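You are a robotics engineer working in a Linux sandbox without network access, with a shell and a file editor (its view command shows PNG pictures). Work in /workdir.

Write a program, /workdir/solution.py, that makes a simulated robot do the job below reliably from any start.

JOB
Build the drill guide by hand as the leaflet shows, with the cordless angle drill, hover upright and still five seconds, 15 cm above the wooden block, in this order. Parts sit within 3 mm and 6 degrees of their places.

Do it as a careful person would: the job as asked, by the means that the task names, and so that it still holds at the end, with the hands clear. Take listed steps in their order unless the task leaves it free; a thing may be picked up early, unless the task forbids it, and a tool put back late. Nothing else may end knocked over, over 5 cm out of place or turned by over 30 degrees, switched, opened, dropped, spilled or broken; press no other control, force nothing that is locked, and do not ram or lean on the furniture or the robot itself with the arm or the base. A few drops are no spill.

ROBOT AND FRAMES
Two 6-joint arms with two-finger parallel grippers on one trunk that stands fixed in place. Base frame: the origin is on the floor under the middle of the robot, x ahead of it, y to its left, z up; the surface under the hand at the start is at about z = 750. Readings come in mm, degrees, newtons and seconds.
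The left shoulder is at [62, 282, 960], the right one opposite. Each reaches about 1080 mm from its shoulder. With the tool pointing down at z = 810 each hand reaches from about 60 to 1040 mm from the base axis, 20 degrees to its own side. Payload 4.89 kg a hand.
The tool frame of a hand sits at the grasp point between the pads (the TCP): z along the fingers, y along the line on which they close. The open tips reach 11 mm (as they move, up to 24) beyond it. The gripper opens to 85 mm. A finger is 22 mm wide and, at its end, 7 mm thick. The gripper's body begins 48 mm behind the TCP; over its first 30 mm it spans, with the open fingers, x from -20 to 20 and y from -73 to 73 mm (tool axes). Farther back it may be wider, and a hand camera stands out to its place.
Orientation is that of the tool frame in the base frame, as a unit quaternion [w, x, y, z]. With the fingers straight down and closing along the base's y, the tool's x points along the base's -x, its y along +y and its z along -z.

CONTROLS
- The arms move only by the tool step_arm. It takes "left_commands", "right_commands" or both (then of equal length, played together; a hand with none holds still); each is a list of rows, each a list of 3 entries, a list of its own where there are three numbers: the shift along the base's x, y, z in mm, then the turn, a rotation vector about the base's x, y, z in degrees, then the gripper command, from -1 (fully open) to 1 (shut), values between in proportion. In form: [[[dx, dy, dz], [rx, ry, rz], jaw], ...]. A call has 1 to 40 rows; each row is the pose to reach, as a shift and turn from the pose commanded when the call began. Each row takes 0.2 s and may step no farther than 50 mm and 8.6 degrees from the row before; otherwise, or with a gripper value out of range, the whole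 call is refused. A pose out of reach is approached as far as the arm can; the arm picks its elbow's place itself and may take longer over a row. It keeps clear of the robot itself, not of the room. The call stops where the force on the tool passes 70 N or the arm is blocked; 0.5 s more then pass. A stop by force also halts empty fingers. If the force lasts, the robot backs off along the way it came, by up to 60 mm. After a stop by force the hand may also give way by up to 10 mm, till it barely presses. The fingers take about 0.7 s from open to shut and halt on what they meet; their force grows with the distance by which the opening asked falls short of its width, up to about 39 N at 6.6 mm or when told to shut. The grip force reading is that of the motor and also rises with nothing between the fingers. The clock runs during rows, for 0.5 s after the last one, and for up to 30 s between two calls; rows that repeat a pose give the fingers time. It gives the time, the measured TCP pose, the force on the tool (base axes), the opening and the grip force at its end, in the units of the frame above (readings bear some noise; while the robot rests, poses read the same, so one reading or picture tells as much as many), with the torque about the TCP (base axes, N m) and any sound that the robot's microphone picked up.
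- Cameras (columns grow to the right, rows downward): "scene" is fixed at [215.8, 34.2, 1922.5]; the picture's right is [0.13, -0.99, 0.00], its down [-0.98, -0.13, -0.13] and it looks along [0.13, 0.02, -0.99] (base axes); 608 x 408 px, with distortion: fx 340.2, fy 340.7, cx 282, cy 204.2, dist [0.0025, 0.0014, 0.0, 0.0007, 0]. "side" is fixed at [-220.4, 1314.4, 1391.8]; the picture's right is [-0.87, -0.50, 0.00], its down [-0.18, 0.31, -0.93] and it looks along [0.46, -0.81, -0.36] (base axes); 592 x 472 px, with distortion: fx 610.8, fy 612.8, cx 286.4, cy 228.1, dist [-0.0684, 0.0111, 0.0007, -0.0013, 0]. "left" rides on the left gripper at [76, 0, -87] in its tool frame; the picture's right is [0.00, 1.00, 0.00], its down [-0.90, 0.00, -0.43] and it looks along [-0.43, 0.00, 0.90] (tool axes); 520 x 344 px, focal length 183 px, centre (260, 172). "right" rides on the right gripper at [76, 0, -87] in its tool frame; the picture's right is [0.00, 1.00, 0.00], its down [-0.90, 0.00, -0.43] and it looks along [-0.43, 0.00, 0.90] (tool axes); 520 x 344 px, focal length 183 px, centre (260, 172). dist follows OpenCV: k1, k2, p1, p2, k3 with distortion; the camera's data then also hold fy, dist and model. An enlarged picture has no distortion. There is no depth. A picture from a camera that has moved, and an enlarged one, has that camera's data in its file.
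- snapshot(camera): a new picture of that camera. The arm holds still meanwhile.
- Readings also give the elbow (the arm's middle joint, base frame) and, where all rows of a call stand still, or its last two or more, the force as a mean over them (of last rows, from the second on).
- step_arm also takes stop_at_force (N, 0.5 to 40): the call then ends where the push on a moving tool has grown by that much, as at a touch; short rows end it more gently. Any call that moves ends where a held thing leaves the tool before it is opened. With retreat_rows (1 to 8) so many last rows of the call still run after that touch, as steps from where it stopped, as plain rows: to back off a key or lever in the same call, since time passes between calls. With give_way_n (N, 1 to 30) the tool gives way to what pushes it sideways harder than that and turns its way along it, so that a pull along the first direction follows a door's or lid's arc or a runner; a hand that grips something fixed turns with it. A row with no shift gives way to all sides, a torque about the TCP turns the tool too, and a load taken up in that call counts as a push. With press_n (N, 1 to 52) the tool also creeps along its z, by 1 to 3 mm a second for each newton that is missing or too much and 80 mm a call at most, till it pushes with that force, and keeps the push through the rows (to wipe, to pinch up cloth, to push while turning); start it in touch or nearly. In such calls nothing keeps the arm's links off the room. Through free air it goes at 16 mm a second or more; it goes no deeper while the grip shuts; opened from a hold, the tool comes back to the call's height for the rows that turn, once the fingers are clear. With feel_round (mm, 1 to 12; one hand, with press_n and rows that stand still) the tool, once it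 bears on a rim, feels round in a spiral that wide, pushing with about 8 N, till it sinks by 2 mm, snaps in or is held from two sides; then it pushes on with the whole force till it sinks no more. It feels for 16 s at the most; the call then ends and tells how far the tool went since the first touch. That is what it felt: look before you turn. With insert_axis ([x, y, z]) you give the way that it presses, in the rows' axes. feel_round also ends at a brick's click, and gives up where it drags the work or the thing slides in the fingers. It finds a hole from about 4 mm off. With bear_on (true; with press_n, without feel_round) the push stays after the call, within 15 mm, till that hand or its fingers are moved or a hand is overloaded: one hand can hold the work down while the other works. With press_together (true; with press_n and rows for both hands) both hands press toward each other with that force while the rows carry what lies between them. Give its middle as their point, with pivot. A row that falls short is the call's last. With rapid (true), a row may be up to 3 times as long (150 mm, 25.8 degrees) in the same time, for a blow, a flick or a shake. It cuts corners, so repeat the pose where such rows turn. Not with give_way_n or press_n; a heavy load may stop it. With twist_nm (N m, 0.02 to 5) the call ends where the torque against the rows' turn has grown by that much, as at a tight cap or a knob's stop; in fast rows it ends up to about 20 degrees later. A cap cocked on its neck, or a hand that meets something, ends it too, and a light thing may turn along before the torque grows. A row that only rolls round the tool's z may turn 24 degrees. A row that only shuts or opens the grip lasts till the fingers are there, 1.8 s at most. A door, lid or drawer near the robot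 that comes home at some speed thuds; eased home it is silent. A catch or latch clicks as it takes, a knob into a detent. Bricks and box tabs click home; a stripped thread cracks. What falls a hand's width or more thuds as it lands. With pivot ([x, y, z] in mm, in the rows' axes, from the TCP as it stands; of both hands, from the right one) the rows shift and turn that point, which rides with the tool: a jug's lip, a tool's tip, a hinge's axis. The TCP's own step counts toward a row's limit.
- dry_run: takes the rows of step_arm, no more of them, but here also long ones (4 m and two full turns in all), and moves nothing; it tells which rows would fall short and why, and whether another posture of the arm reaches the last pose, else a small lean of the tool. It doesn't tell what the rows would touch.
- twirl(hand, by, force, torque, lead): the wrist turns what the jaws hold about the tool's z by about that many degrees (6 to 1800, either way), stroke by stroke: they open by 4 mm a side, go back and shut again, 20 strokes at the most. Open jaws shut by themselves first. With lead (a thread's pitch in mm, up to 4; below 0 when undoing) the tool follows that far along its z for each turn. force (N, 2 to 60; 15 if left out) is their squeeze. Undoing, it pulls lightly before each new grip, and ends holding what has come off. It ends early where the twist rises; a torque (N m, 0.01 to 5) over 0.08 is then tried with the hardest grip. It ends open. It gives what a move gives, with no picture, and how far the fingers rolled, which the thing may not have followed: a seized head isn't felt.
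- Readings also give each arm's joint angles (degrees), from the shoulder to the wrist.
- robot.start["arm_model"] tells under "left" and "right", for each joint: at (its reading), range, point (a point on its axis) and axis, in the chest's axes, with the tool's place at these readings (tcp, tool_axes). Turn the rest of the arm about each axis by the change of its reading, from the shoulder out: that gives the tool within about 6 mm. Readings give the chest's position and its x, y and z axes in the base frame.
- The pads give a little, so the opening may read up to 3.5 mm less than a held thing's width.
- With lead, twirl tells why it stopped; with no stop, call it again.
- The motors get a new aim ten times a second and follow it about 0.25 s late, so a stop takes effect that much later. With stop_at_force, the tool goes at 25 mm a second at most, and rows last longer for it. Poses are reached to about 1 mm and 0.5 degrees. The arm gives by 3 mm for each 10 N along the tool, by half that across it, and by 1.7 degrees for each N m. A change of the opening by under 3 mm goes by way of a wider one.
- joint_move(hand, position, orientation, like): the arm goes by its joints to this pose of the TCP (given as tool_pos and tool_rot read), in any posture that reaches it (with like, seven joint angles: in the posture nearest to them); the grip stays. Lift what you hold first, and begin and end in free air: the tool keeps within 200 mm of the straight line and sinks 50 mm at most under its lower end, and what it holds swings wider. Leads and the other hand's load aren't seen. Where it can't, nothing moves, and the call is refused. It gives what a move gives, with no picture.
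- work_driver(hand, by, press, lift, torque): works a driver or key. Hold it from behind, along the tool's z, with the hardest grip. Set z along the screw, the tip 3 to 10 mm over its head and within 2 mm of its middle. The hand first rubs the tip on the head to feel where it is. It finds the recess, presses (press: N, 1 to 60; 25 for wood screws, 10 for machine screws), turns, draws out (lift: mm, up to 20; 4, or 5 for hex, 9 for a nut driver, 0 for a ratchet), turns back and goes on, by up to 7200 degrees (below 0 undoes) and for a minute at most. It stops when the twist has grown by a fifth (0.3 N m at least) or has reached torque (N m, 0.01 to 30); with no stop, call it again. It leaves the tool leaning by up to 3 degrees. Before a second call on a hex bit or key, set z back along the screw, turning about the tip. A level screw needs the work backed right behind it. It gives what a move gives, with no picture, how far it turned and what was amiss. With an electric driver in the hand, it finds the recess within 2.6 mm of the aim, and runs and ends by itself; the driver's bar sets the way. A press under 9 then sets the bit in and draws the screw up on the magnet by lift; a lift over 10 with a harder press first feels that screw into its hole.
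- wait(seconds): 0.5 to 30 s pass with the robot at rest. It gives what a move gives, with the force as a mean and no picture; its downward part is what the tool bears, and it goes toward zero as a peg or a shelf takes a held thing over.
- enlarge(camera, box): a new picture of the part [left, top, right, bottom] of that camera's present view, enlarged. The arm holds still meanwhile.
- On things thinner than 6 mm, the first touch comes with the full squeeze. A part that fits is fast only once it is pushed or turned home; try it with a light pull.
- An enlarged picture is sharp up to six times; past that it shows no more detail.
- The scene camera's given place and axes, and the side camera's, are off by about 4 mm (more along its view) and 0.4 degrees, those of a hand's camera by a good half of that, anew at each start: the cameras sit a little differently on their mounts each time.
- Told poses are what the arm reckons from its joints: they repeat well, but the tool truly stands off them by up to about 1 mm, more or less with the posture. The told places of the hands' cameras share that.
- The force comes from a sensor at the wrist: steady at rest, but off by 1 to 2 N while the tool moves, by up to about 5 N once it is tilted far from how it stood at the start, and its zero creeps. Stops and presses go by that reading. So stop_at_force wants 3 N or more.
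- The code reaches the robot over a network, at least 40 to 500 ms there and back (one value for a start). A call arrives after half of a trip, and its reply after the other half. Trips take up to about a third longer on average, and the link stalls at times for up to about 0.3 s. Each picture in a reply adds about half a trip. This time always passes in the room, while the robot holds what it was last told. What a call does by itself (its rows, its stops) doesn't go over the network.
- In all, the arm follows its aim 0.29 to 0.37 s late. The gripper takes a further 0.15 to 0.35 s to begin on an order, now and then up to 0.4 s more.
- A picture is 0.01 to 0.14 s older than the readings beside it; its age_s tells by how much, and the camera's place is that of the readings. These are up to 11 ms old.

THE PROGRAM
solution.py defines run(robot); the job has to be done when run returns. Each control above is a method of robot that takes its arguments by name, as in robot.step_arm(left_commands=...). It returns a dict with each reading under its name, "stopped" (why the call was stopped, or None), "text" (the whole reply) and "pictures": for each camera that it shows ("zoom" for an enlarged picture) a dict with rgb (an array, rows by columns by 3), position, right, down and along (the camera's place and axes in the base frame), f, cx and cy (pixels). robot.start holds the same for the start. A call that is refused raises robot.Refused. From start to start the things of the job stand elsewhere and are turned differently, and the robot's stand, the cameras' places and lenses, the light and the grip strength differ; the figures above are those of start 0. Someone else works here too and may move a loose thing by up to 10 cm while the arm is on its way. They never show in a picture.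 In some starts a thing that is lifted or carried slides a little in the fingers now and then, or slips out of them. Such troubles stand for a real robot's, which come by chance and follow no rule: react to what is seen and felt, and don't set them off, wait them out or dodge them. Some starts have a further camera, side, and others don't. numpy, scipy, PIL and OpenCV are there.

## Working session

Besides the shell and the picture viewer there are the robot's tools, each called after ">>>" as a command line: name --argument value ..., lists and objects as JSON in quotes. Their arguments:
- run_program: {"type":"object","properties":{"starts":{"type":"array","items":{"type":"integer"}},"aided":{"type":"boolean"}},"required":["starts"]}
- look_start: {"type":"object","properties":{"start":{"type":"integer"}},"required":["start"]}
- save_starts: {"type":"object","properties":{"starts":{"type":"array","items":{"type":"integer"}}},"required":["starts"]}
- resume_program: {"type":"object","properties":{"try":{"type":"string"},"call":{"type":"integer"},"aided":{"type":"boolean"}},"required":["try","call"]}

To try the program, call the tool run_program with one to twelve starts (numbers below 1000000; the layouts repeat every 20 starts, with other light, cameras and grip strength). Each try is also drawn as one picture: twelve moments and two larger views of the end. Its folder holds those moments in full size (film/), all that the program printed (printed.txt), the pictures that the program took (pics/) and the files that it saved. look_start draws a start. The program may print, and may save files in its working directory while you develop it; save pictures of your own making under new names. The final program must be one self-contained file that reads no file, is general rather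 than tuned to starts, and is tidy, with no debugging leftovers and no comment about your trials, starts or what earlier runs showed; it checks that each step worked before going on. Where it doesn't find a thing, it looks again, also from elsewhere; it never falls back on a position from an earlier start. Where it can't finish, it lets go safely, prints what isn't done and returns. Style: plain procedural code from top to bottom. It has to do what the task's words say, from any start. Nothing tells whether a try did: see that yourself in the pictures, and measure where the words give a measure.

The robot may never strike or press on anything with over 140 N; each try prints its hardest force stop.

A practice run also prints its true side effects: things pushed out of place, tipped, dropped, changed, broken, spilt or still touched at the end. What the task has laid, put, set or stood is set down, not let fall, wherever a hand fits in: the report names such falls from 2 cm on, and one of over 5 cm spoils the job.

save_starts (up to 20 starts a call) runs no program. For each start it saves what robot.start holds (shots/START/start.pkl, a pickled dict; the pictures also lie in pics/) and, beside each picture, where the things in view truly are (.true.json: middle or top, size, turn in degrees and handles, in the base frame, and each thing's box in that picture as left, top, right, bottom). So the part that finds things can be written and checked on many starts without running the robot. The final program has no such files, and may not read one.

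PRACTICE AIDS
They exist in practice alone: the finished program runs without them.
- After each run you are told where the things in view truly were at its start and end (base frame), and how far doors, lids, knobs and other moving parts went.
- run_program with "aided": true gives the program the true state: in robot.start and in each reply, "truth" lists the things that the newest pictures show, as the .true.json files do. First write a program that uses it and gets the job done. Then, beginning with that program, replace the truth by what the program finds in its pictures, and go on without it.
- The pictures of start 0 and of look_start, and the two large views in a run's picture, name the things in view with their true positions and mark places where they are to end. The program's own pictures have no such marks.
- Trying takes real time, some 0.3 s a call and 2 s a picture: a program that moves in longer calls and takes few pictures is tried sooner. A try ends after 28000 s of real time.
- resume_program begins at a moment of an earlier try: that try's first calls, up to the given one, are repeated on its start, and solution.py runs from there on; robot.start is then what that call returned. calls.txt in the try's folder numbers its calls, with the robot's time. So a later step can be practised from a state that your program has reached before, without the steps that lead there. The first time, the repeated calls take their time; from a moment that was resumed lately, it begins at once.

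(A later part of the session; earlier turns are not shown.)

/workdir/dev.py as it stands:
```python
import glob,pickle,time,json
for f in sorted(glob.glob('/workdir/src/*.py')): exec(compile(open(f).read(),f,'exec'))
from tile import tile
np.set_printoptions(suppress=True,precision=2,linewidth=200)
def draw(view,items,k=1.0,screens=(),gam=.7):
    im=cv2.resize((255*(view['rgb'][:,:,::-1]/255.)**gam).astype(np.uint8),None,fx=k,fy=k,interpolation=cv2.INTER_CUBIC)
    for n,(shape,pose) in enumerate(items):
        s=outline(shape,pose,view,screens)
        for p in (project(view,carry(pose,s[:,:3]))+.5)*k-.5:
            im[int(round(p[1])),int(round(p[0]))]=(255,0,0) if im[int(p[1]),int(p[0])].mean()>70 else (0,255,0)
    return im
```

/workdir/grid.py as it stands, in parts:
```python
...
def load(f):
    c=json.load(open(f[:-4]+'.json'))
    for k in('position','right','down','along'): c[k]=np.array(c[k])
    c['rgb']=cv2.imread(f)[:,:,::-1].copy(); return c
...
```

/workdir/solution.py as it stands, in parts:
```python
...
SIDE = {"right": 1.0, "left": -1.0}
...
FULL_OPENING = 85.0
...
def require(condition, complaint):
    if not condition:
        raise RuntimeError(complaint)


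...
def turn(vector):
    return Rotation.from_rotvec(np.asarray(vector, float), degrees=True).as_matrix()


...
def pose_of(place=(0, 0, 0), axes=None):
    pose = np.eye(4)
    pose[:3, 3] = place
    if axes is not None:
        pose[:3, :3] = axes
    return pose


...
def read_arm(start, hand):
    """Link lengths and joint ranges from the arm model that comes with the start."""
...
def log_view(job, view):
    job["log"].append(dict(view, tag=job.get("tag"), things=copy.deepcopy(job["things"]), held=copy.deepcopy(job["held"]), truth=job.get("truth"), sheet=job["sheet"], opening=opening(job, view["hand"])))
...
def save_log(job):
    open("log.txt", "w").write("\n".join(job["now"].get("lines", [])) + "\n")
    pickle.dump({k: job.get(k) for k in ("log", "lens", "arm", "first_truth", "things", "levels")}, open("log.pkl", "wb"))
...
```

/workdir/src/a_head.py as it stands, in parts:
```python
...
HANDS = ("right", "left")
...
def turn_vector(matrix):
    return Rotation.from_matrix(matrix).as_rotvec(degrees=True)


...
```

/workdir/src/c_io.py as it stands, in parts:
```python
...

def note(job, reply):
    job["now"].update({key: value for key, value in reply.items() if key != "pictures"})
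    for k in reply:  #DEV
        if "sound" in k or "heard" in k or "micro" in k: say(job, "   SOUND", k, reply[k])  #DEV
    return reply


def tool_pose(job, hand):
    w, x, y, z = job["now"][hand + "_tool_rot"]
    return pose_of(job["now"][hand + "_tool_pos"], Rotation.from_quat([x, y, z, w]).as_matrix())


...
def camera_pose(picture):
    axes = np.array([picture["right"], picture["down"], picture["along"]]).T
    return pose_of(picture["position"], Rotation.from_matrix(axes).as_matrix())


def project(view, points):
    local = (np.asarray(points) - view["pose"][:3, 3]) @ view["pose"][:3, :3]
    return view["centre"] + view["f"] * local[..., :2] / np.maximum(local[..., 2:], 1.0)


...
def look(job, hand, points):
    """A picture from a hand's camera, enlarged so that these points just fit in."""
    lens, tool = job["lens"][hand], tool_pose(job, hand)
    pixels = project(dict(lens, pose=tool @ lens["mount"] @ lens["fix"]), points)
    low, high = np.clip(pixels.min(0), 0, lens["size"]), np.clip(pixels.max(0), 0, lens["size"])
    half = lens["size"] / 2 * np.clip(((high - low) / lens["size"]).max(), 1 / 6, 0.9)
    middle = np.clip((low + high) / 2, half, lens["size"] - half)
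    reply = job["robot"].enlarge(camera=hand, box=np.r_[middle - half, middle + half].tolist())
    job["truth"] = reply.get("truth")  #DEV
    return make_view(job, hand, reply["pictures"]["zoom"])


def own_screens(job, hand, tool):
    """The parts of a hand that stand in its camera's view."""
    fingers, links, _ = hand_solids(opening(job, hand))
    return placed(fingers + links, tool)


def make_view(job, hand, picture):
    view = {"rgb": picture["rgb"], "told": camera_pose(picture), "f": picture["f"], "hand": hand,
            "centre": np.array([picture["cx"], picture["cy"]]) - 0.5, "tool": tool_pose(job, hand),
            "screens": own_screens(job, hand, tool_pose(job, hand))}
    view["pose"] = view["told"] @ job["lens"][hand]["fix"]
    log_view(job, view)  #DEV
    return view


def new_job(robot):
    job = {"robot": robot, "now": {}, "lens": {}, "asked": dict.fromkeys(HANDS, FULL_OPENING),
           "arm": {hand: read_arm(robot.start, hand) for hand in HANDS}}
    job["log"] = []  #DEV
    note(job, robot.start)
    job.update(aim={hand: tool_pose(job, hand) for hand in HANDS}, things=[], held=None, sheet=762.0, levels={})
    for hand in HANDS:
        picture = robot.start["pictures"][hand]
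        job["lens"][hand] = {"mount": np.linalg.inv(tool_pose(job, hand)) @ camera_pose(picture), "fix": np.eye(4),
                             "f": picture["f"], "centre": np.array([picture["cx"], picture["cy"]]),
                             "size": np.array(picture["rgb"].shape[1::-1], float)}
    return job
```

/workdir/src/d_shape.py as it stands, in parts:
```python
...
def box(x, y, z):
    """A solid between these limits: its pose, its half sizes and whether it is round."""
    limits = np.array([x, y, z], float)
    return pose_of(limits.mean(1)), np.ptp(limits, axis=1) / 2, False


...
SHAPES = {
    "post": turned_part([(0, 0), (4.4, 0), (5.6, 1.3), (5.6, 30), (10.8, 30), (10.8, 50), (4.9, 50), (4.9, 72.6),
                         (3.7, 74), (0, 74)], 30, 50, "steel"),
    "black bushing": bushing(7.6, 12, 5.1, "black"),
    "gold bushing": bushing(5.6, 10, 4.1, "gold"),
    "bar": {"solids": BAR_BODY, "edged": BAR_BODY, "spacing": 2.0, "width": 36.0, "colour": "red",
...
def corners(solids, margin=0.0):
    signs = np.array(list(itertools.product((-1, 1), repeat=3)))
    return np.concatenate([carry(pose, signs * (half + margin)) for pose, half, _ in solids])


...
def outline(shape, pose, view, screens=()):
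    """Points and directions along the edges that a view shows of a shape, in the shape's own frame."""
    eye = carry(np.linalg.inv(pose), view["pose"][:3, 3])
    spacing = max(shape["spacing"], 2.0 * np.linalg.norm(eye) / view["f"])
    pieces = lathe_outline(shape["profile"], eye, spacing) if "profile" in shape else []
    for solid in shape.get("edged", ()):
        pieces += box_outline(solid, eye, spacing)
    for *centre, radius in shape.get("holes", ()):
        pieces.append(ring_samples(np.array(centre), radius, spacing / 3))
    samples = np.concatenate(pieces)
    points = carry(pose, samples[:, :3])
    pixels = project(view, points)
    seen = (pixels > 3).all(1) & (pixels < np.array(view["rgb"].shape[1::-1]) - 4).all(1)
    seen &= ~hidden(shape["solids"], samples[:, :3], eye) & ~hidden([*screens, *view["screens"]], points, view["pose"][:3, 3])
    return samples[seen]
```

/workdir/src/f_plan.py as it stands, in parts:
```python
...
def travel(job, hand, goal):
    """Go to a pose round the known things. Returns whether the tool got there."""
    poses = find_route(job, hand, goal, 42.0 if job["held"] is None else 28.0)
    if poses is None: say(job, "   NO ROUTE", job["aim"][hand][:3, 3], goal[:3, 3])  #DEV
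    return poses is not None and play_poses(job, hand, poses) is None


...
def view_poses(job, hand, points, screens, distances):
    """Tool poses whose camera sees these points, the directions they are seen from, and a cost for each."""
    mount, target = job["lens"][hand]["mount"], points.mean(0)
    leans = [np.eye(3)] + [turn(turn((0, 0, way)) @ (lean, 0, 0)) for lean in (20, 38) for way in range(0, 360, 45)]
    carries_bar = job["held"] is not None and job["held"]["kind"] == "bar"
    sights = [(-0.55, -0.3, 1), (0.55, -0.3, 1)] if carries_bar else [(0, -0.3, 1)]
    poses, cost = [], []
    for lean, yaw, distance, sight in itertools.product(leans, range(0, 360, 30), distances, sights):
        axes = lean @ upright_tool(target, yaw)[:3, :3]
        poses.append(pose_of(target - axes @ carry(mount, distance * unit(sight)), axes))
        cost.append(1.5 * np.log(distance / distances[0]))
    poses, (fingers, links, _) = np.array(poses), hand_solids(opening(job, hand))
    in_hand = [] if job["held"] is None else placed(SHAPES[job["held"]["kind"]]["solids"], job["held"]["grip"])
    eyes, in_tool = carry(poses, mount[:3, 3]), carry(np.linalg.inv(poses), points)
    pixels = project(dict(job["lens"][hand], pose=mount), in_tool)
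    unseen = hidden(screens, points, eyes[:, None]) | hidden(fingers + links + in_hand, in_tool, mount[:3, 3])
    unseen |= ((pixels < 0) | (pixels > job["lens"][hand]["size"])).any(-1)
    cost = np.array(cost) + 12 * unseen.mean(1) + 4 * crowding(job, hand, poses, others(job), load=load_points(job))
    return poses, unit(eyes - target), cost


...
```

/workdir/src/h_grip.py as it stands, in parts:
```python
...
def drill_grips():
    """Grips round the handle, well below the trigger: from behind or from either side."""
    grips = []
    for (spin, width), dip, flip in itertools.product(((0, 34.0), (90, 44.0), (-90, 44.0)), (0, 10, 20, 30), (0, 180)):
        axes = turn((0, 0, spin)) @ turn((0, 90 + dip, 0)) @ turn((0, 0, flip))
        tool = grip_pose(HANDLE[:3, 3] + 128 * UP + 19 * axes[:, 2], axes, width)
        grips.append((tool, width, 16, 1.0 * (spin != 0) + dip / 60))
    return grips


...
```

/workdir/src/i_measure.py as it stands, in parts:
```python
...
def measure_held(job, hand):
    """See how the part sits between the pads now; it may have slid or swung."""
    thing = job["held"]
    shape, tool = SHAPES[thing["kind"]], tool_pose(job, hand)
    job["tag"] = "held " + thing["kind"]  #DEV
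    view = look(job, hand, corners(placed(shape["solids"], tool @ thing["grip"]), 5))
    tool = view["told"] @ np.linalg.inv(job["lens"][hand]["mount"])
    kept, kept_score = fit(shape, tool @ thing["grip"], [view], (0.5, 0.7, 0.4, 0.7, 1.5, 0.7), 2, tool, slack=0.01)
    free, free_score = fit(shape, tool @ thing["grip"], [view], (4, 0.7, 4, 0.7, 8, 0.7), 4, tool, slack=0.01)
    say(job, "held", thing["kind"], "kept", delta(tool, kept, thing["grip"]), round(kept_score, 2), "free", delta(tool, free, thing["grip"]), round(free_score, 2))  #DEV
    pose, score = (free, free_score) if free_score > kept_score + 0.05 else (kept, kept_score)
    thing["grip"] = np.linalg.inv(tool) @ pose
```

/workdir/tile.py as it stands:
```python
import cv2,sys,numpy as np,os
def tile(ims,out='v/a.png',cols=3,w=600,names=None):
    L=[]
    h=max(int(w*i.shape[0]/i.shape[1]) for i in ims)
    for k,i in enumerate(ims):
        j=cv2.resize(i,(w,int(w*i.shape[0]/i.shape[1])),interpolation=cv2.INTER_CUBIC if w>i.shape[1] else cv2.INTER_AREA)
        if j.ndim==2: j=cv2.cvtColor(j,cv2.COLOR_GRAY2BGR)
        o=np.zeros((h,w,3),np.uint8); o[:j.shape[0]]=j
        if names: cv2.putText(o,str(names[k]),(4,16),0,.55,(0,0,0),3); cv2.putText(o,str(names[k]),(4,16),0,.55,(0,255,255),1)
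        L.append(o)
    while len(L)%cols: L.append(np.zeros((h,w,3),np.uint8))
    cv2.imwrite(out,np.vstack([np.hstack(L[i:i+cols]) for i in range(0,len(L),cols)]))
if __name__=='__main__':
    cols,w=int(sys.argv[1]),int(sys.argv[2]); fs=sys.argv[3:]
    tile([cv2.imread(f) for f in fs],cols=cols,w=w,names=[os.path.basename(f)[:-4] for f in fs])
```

```bash
cd /workdir; cat > t4.py <<'E'
from dev import *
D=pickle.load(open('runs/006_start10/log.pkl','rb')); L=D['log']
print(D['lens']['left']['mount'][:3,3],D['lens']['right']['mount'][:3,3])
for i in [0,5,10,20,21,34,35,36,37,38,39,40,57,58,59]:
    v=L[i]; m=np.linalg.inv(v['tool'])@v['told']; print(i,v['hand'],v['tag'],m[:3,3],turn_vector(m[:3,:3]@D['lens'][v['hand']]['mount'][:3,:3].T))
ims=[]
for i in (37,40,54,58,61,72):
    v=L[i]; h=v['held']; ims.append(draw(v,[(SHAPES[h['kind']],v['tool']@h['grip'])]))
for i in (76,77,78):
    v=L[i]; h=[t for t in v['things'] if t['kind']=='drill'][0]; S=dict(SHAPES['drill']); S['edged']=[s for s in S['solids'] if not s[2]]; ims.append(draw(v,[(S,h['pose'])]))
tile(ims,cols=3,w=520)
E
python3 t4.py; awk '{d=$2-p; p=$2; printf "%s:%.1f ", substr($4,1,2), d}' runs/006_start10/calls.txt | cut -c1-900
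```

```text
[ 74.9  -0.2 -86.4] [ 75.7  -0.1 -87. ]
0 right survey [ 75.58   0.1  -87.09] [0.01 0.05 0.01]
5 right survey [ 75.65   0.12 -86.86] [-0.02  0.02  0.06]
10 left survey [ 74.96  -0.17 -86.38] [-0.07  0.02 -0.07]
20 left cal [ 76.48   0.28 -86.13] [-0.13  0.   -0.02]
21 left cal [ 76.03   0.93 -86.98] [ 0.1   0.02 -0.03]
34 left loose post [ 75.46   1.24 -86.62] [0.12 0.09 0.01]
35 left loose post [ 74.84   0.03 -86.32] [-0.03 -0.02 -0.04]
36 left pre post [ 75.31  -0.72 -86.37] [ 0.09  0.02 -0.08]
37 left held post [ 75.16  -0.98 -86.37] [ 0.05  0.   -0.08]
38 left held post [ 75.13  -0.85 -86.37] [ 0.06  0.01 -0.08]
39 left seat post [ 75.27  -0.57 -86.99] [ 0.07  0.02 -0.01]
40 left held post [ 74.74  -0.58 -86.89] [ 0.01  0.11 -0.09]
57 left pre black bushing [ 76.19   0.76 -86.65] [-0.08  0.04 -0.06]
58 left held black bushing [ 75.63   0.73 -86.35] [-0.07  0.05  0.  ]
59 left held black bushing [ 75.76   1.21 -86.35] [-0.06  0.03  0.03]
st:3.7 en:0.6 en:0.6 en:0.7 en:0.6 en:0.7 st:3.8 en:0.5 en:0.6 en:0.6 en:0.7 en:0.6 st:4.5 st:3.4 en:0.4 en:0.8 en:0.8 en:0.6 en:0.7 st:3.7 en:0.5 en:0.6 en:0.8 en:0.6 en:0.7 st:4.6 sn:0.5 sn:0.6 sn:0.6 st:8.3 en:0.5 st:4.8 en:0.4 st:4.3 en:0.5 st:5.5 en:0.5 st:5.8 en:0.4 st:4.3 en:0.4 st:5.6 en:0.5 st:8.2 st:8.0 en:0.6 st:3.2 en:0.5 st:3.7 en:0.5 st:4.0 en:0.4 st:4.8 en:0.5 st:5.7 en:0.5 st:4.3 en:0.5 st:10.1 st:7.1 en:0.5 st:4.6 en:0.5 st:4.0 st:3.9 en:0.5 st:4.2 st:4.1 en:0.5 st:2.9 en:0.5 st:7.1 en:0.5 st:3.2 en:0.5 st:2.4 st:4.1 st:2.7 st:2.5 st:3.2 en:0.4 st:4.4 en:0.4 st:2.9 st:4.9 en:0.4 st:4.1 st:3.5 en:0.5 st:2.9 en:0.5 st:5.6 en:0.4 st:3.1 en:0.4 st:2.5 st:4.1 st:2.8 st:2.6 st:6.5 en:0.4 st:3.9 en:0.6 st:3.7 st:6.5 en:0.4 st:4.1 st:3.3 en:0.4 st:3.0 en:0.4 st:5.9 en:0.5 st:3.3 en:0.4 st:2.4 st:3.5 st:2.7 st:2.6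 st:5.0 en:0.6 st:5.9 en:0.4 st:3.4 st:4.1 en:0.5 st:4.1 st:3.3 en:
```

View /workdir/v/a.png

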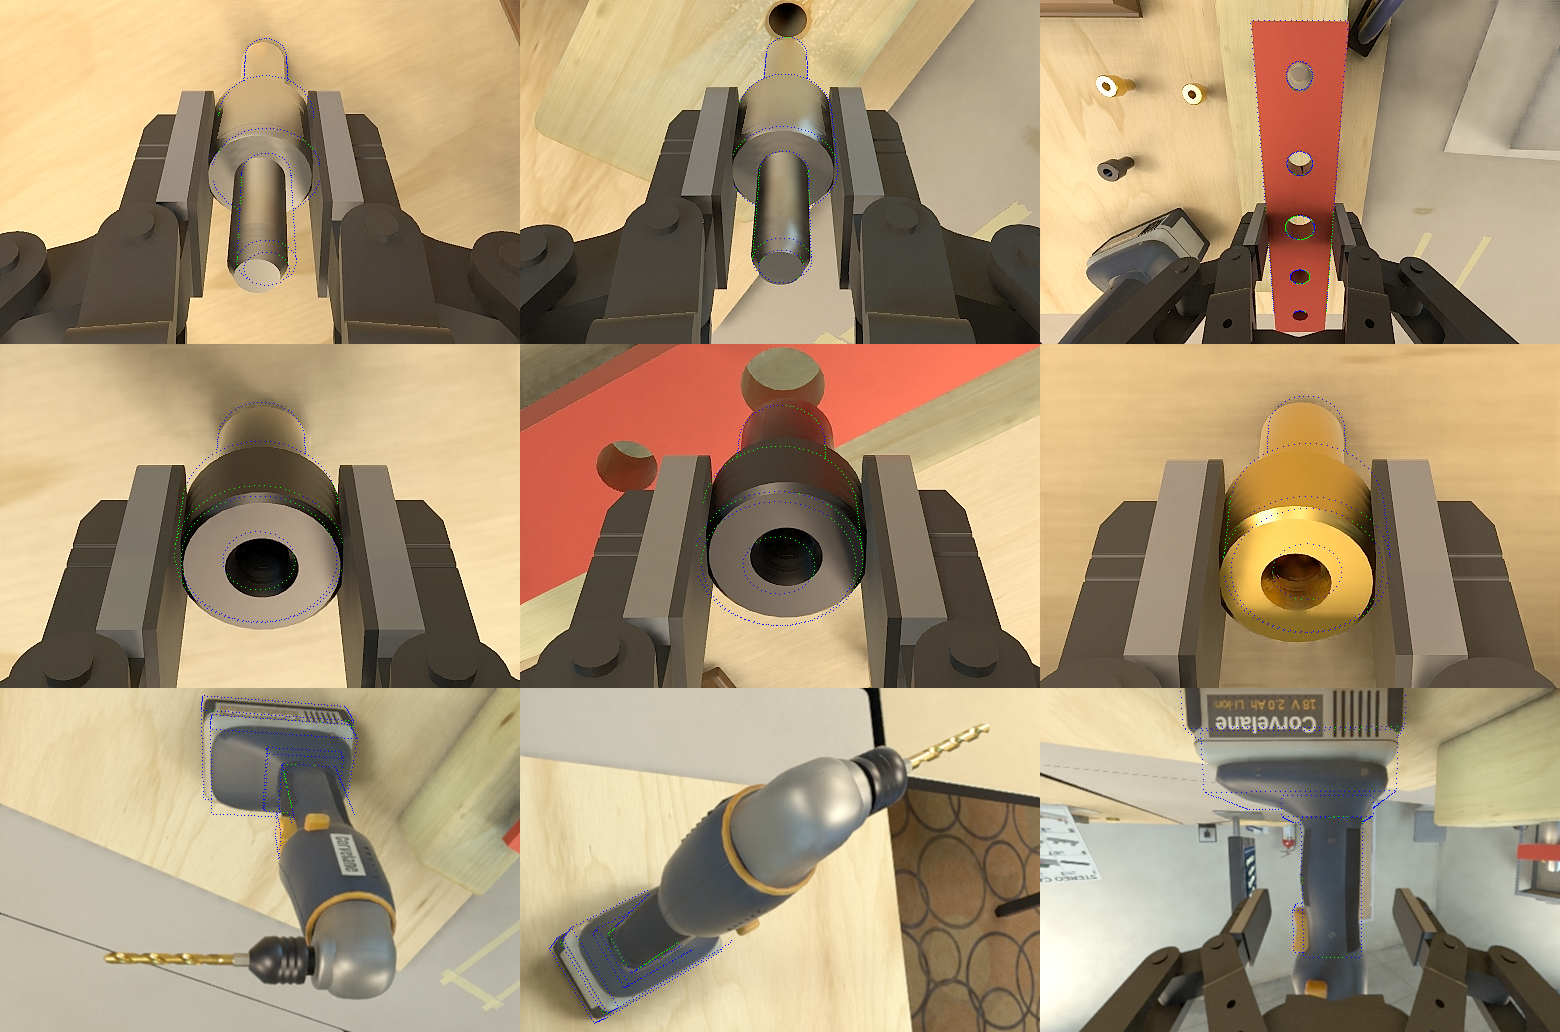

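```bash
cd /workdir; cat > t4.py <<'E'
from dev import *
D=pickle.load(open('runs/006_start10/log.pkl','rb')); L=D['log']
L2=pickle.load(open('runs/005_start2/log.pkl','rb'))[0]
for LL in (L,L2):
  for h in HANDS:
    V=[v for v in LL if v['hand']==h]
    A=np.concatenate([np.c_[v['tool'][:3,:3],np.eye(3)] for v in V]); b=np.concatenate([v['told'][:3,3]-v['tool'][:3,3] for v in V])
    x=np.linalg.lstsq(A,b,rcond=None)[0]; print(h,x,(A@x-b).reshape(-1,3).std(0), Rotation.from_matrix([v['tool'][:3,:3].T@v['told'][:3,:3] for v in V]).mean().as_matrix().round(4).ravel().tolist())
tile([L[i]['rgb'][:,:,::-1] for i in (0,5,10,15,1,2,3,4,9)],cols=3,w=520)
E
python3 t4.py
```

```text
right [ 75.69   0.01 -86.94   0.04   0.06   0.12] [0.19 0.17 0.18] [-0.0007, -0.9026, -0.4304, 1.0, -0.0007, -0.0002, -0.0001, -0.4304, 0.9026]
left [ 75.7    0.01 -87.     0.95  -0.04  -0.51] [0.2  0.18 0.18] [-0.0008, -0.9027, -0.4302, 1.0, -0.0008, -0.0002, -0.0001, -0.4302, 0.9027]
right [ 75.5   -0.11 -87.18  -0.     0.12  -0.23] [0.18 0.19 0.22] [0.0003, -0.9025, -0.4308, 1.0, 0.0003, -0.0, 0.0002, -0.4308, 0.9025]
left [ 75.69   0.08 -87.12  -0.41  -0.73  -0.46] [0.17 0.2  0.16] [0.0004, -0.9026, -0.4305, 1.0, 0.0004, -0.0001, 0.0003, -0.4305, 0.9026]
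```

View /workdir/v/a.png

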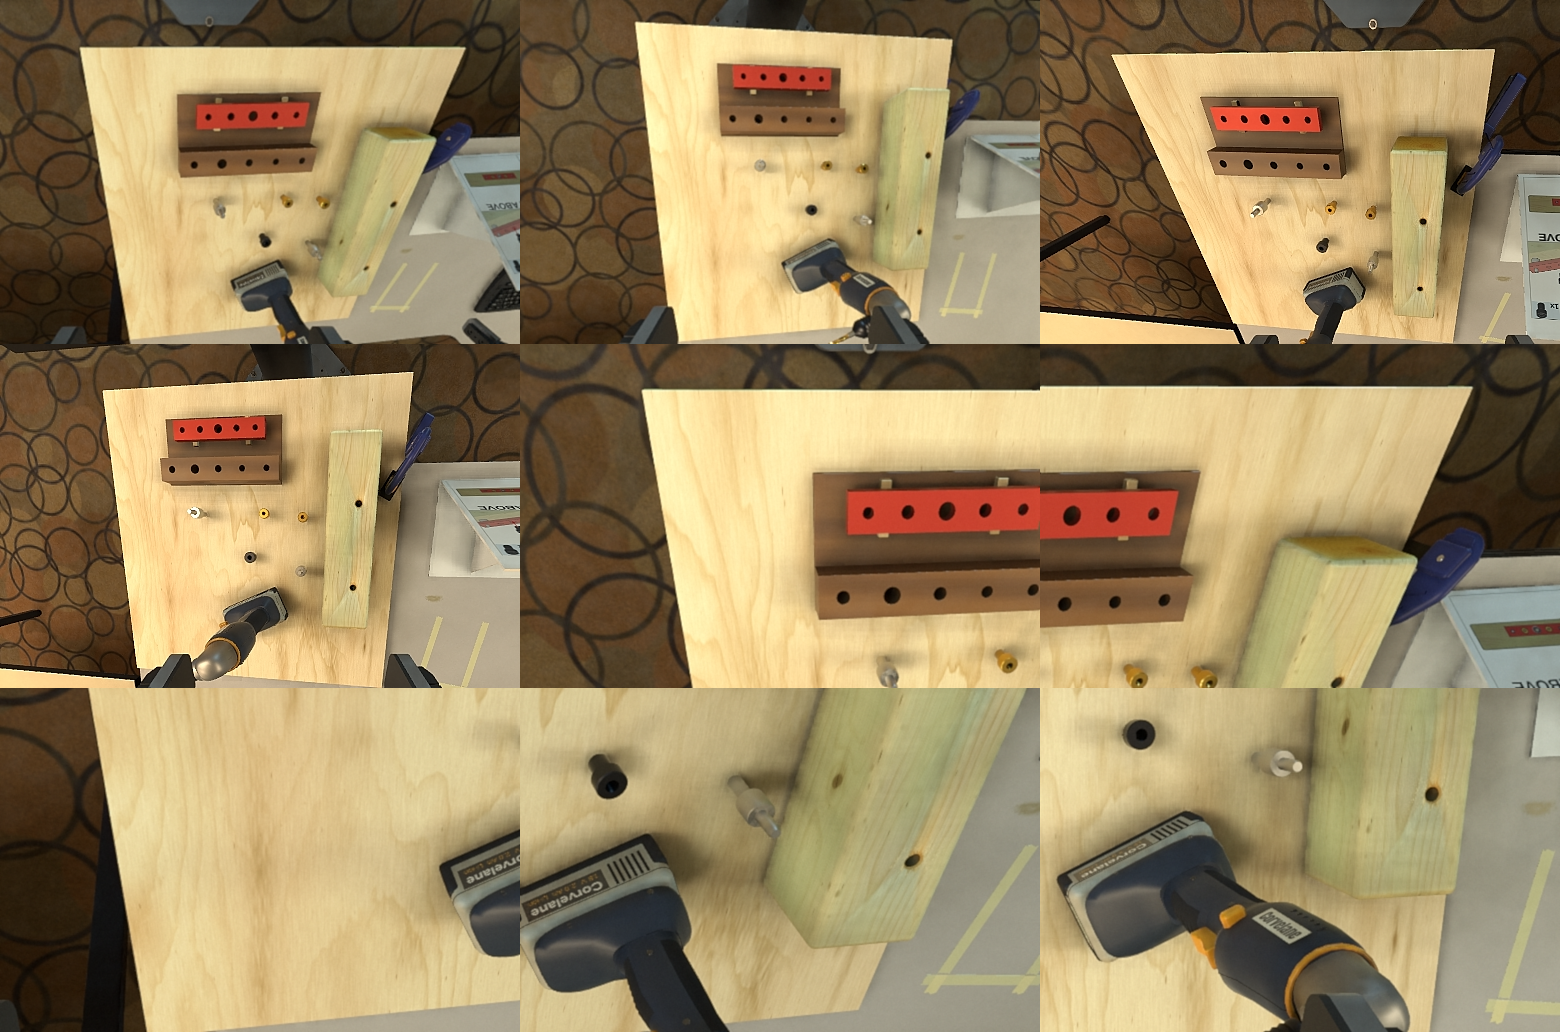

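```bash
cd /workdir; python3 - <<'E'
import re
s=open('src/c_io.py').read()
s=s.replace('''    return pose_of(job["now"][hand + "_tool_pos"], Rotation.from_quat([x, y, z, w]).as_matrix())''','''    place = job["now"][hand + "_tool_pos"] + np.mean(job["offsets"][hand], axis=0)
    return pose_of(place, Rotation.from_quat([x, y, z, w]).as_matrix())''')
s=s.replace('''def tool_pose(job, hand):
''','''def tool_pose(job, hand):
    """The tool's pose as read, less the steady offset by which it differs from its camera's told place."""
''')
a=s.index('def make_view')
s=s[:a]+'''def make_view(job, hand, picture):
    told = camera_pose(picture)
    tool = told @ np.linalg.inv(CAMERA_MOUNT)
    job["offsets"][hand].append(tool[:3, 3] - job["now"][hand + "_tool_pos"])
    view = {"rgb": picture["rgb"], "f": picture["f"], "centre": np.array([picture["cx"], picture["cy"]]) - 0.5,
            "hand": hand, "told": told, "pose": told @ job["fix"][hand], "tool": tool,
            "screens": own_screens(job, hand, tool)}
    log_view(job, view)  #DEV
    return view


def size_of(view):
    return np.array(view["rgb"].shape[1::-1], float)


def new_job(robot):
    job = {"robot": robot, "now": {}, "things": [], "held": None, "hand": HANDS[0], "sheet": 762.0, "levels": {},
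           "asked": dict.fromkeys(HANDS, FULL_OPENING), "fix": dict.fromkeys(HANDS, np.eye(4)),
           "offsets": {hand: [] for hand in HANDS}, "arm": {hand: read_arm(robot.start, hand) for hand in HANDS}}
    job["log"] = []  #DEV
    note(job, robot.start)
    job["lens"] = {hand: make_view(job, hand, robot.start["pictures"][hand]) for hand in HANDS}
    job["aim"] = {hand: tool_pose(job, hand) for hand in HANDS}
    return job


'''
a=s.index('    lens, tool = job["lens"][hand]'); b=s.index('    reply = job["robot"].enlarge')
s=s[:a]+'''    lens = dict(job["lens"][hand], pose=tool_pose(job, hand) @ CAMERA_MOUNT @ job["fix"][hand])
    size, pixels = size_of(lens), project(lens, points)
    low, high = np.clip(pixels.min(0), 0, size), np.clip(pixels.max(0), 0, size)
    half = size / 2 * np.clip(((high - low) / size).max(), 1 / 6, 0.9)
    middle = np.clip((low + high) / 2, half, size - half)
'''+s[b:]
s=s.replace('''def note(job''','''CAMERA_MOUNT = pose_of((75.7, 0, -87), turn((0, -25.5, 0)) @ turn((0, 0, 90)))


def note(job''')
open('src/c_io.py','w').write(s)
s=open('src/f_plan.py').read()
s=s.replace('mount, target = job["lens"][hand]["mount"], points.mean(0)','mount, target = CAMERA_MOUNT, points.mean(0)').replace('job["lens"][hand]["size"]','size_of(job["lens"][hand])')
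open('src/f_plan.py','w').write(s)
s=open('src/i_measure.py').read()
s=s.replace('tool = view["told"] @ np.linalg.inv(job["lens"][hand]["mount"])','tool = view["tool"]')
open('src/i_measure.py','w').write(s)
s=open('src/d_shape.py').read()
s=s.replace('np.array(view["rgb"].shape[1::-1]) - 4','size_of(view) - 4')
open('src/d_shape.py','w').write(s)
s=open('src/h_grip.py').read()
s=s.replace('((0, 34.0), (90, 44.0), (-90, 44.0))','((0, 36.0), (90, 48.0), (-90, 48.0))')
open('src/h_grip.py','w').write(s)
E
./build.sh; cat >> solution.py <<'E'
def run(robot):
    job=new_job(robot)
    for x,y,pitch in ((330,230,-15),(620,170,7)):
        for hand in HANDS:
            tool = pose_of((x, -SIDE[hand] * y, 1290), turn((SIDE[hand] * 8, pitch, 0)) @ turn((0,180,0)))
            require(travel(job, hand, tool), "no way")
            job['tag']='wide'
            look(job, hand, corners([box((210, 980), (-420, 380), (762, 763))]))
            job['tag']='tile'
            if x>500:
              for a, b in itertools.product((400, 700), (-200, 160)):
                look(job, hand, corners([box((a - 150, a + 150), (b - 190, b + 190), (762, 763))]))
    T={}
    for t in robot.start['truth']+[t for v in job['log'] for t in v['truth'] or []]: T[(t['name'],tuple(t['centre']))]=t
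    job['first_truth']=list(T.values())
    save_log(job)
E
```

```text
1218 solution.py
```

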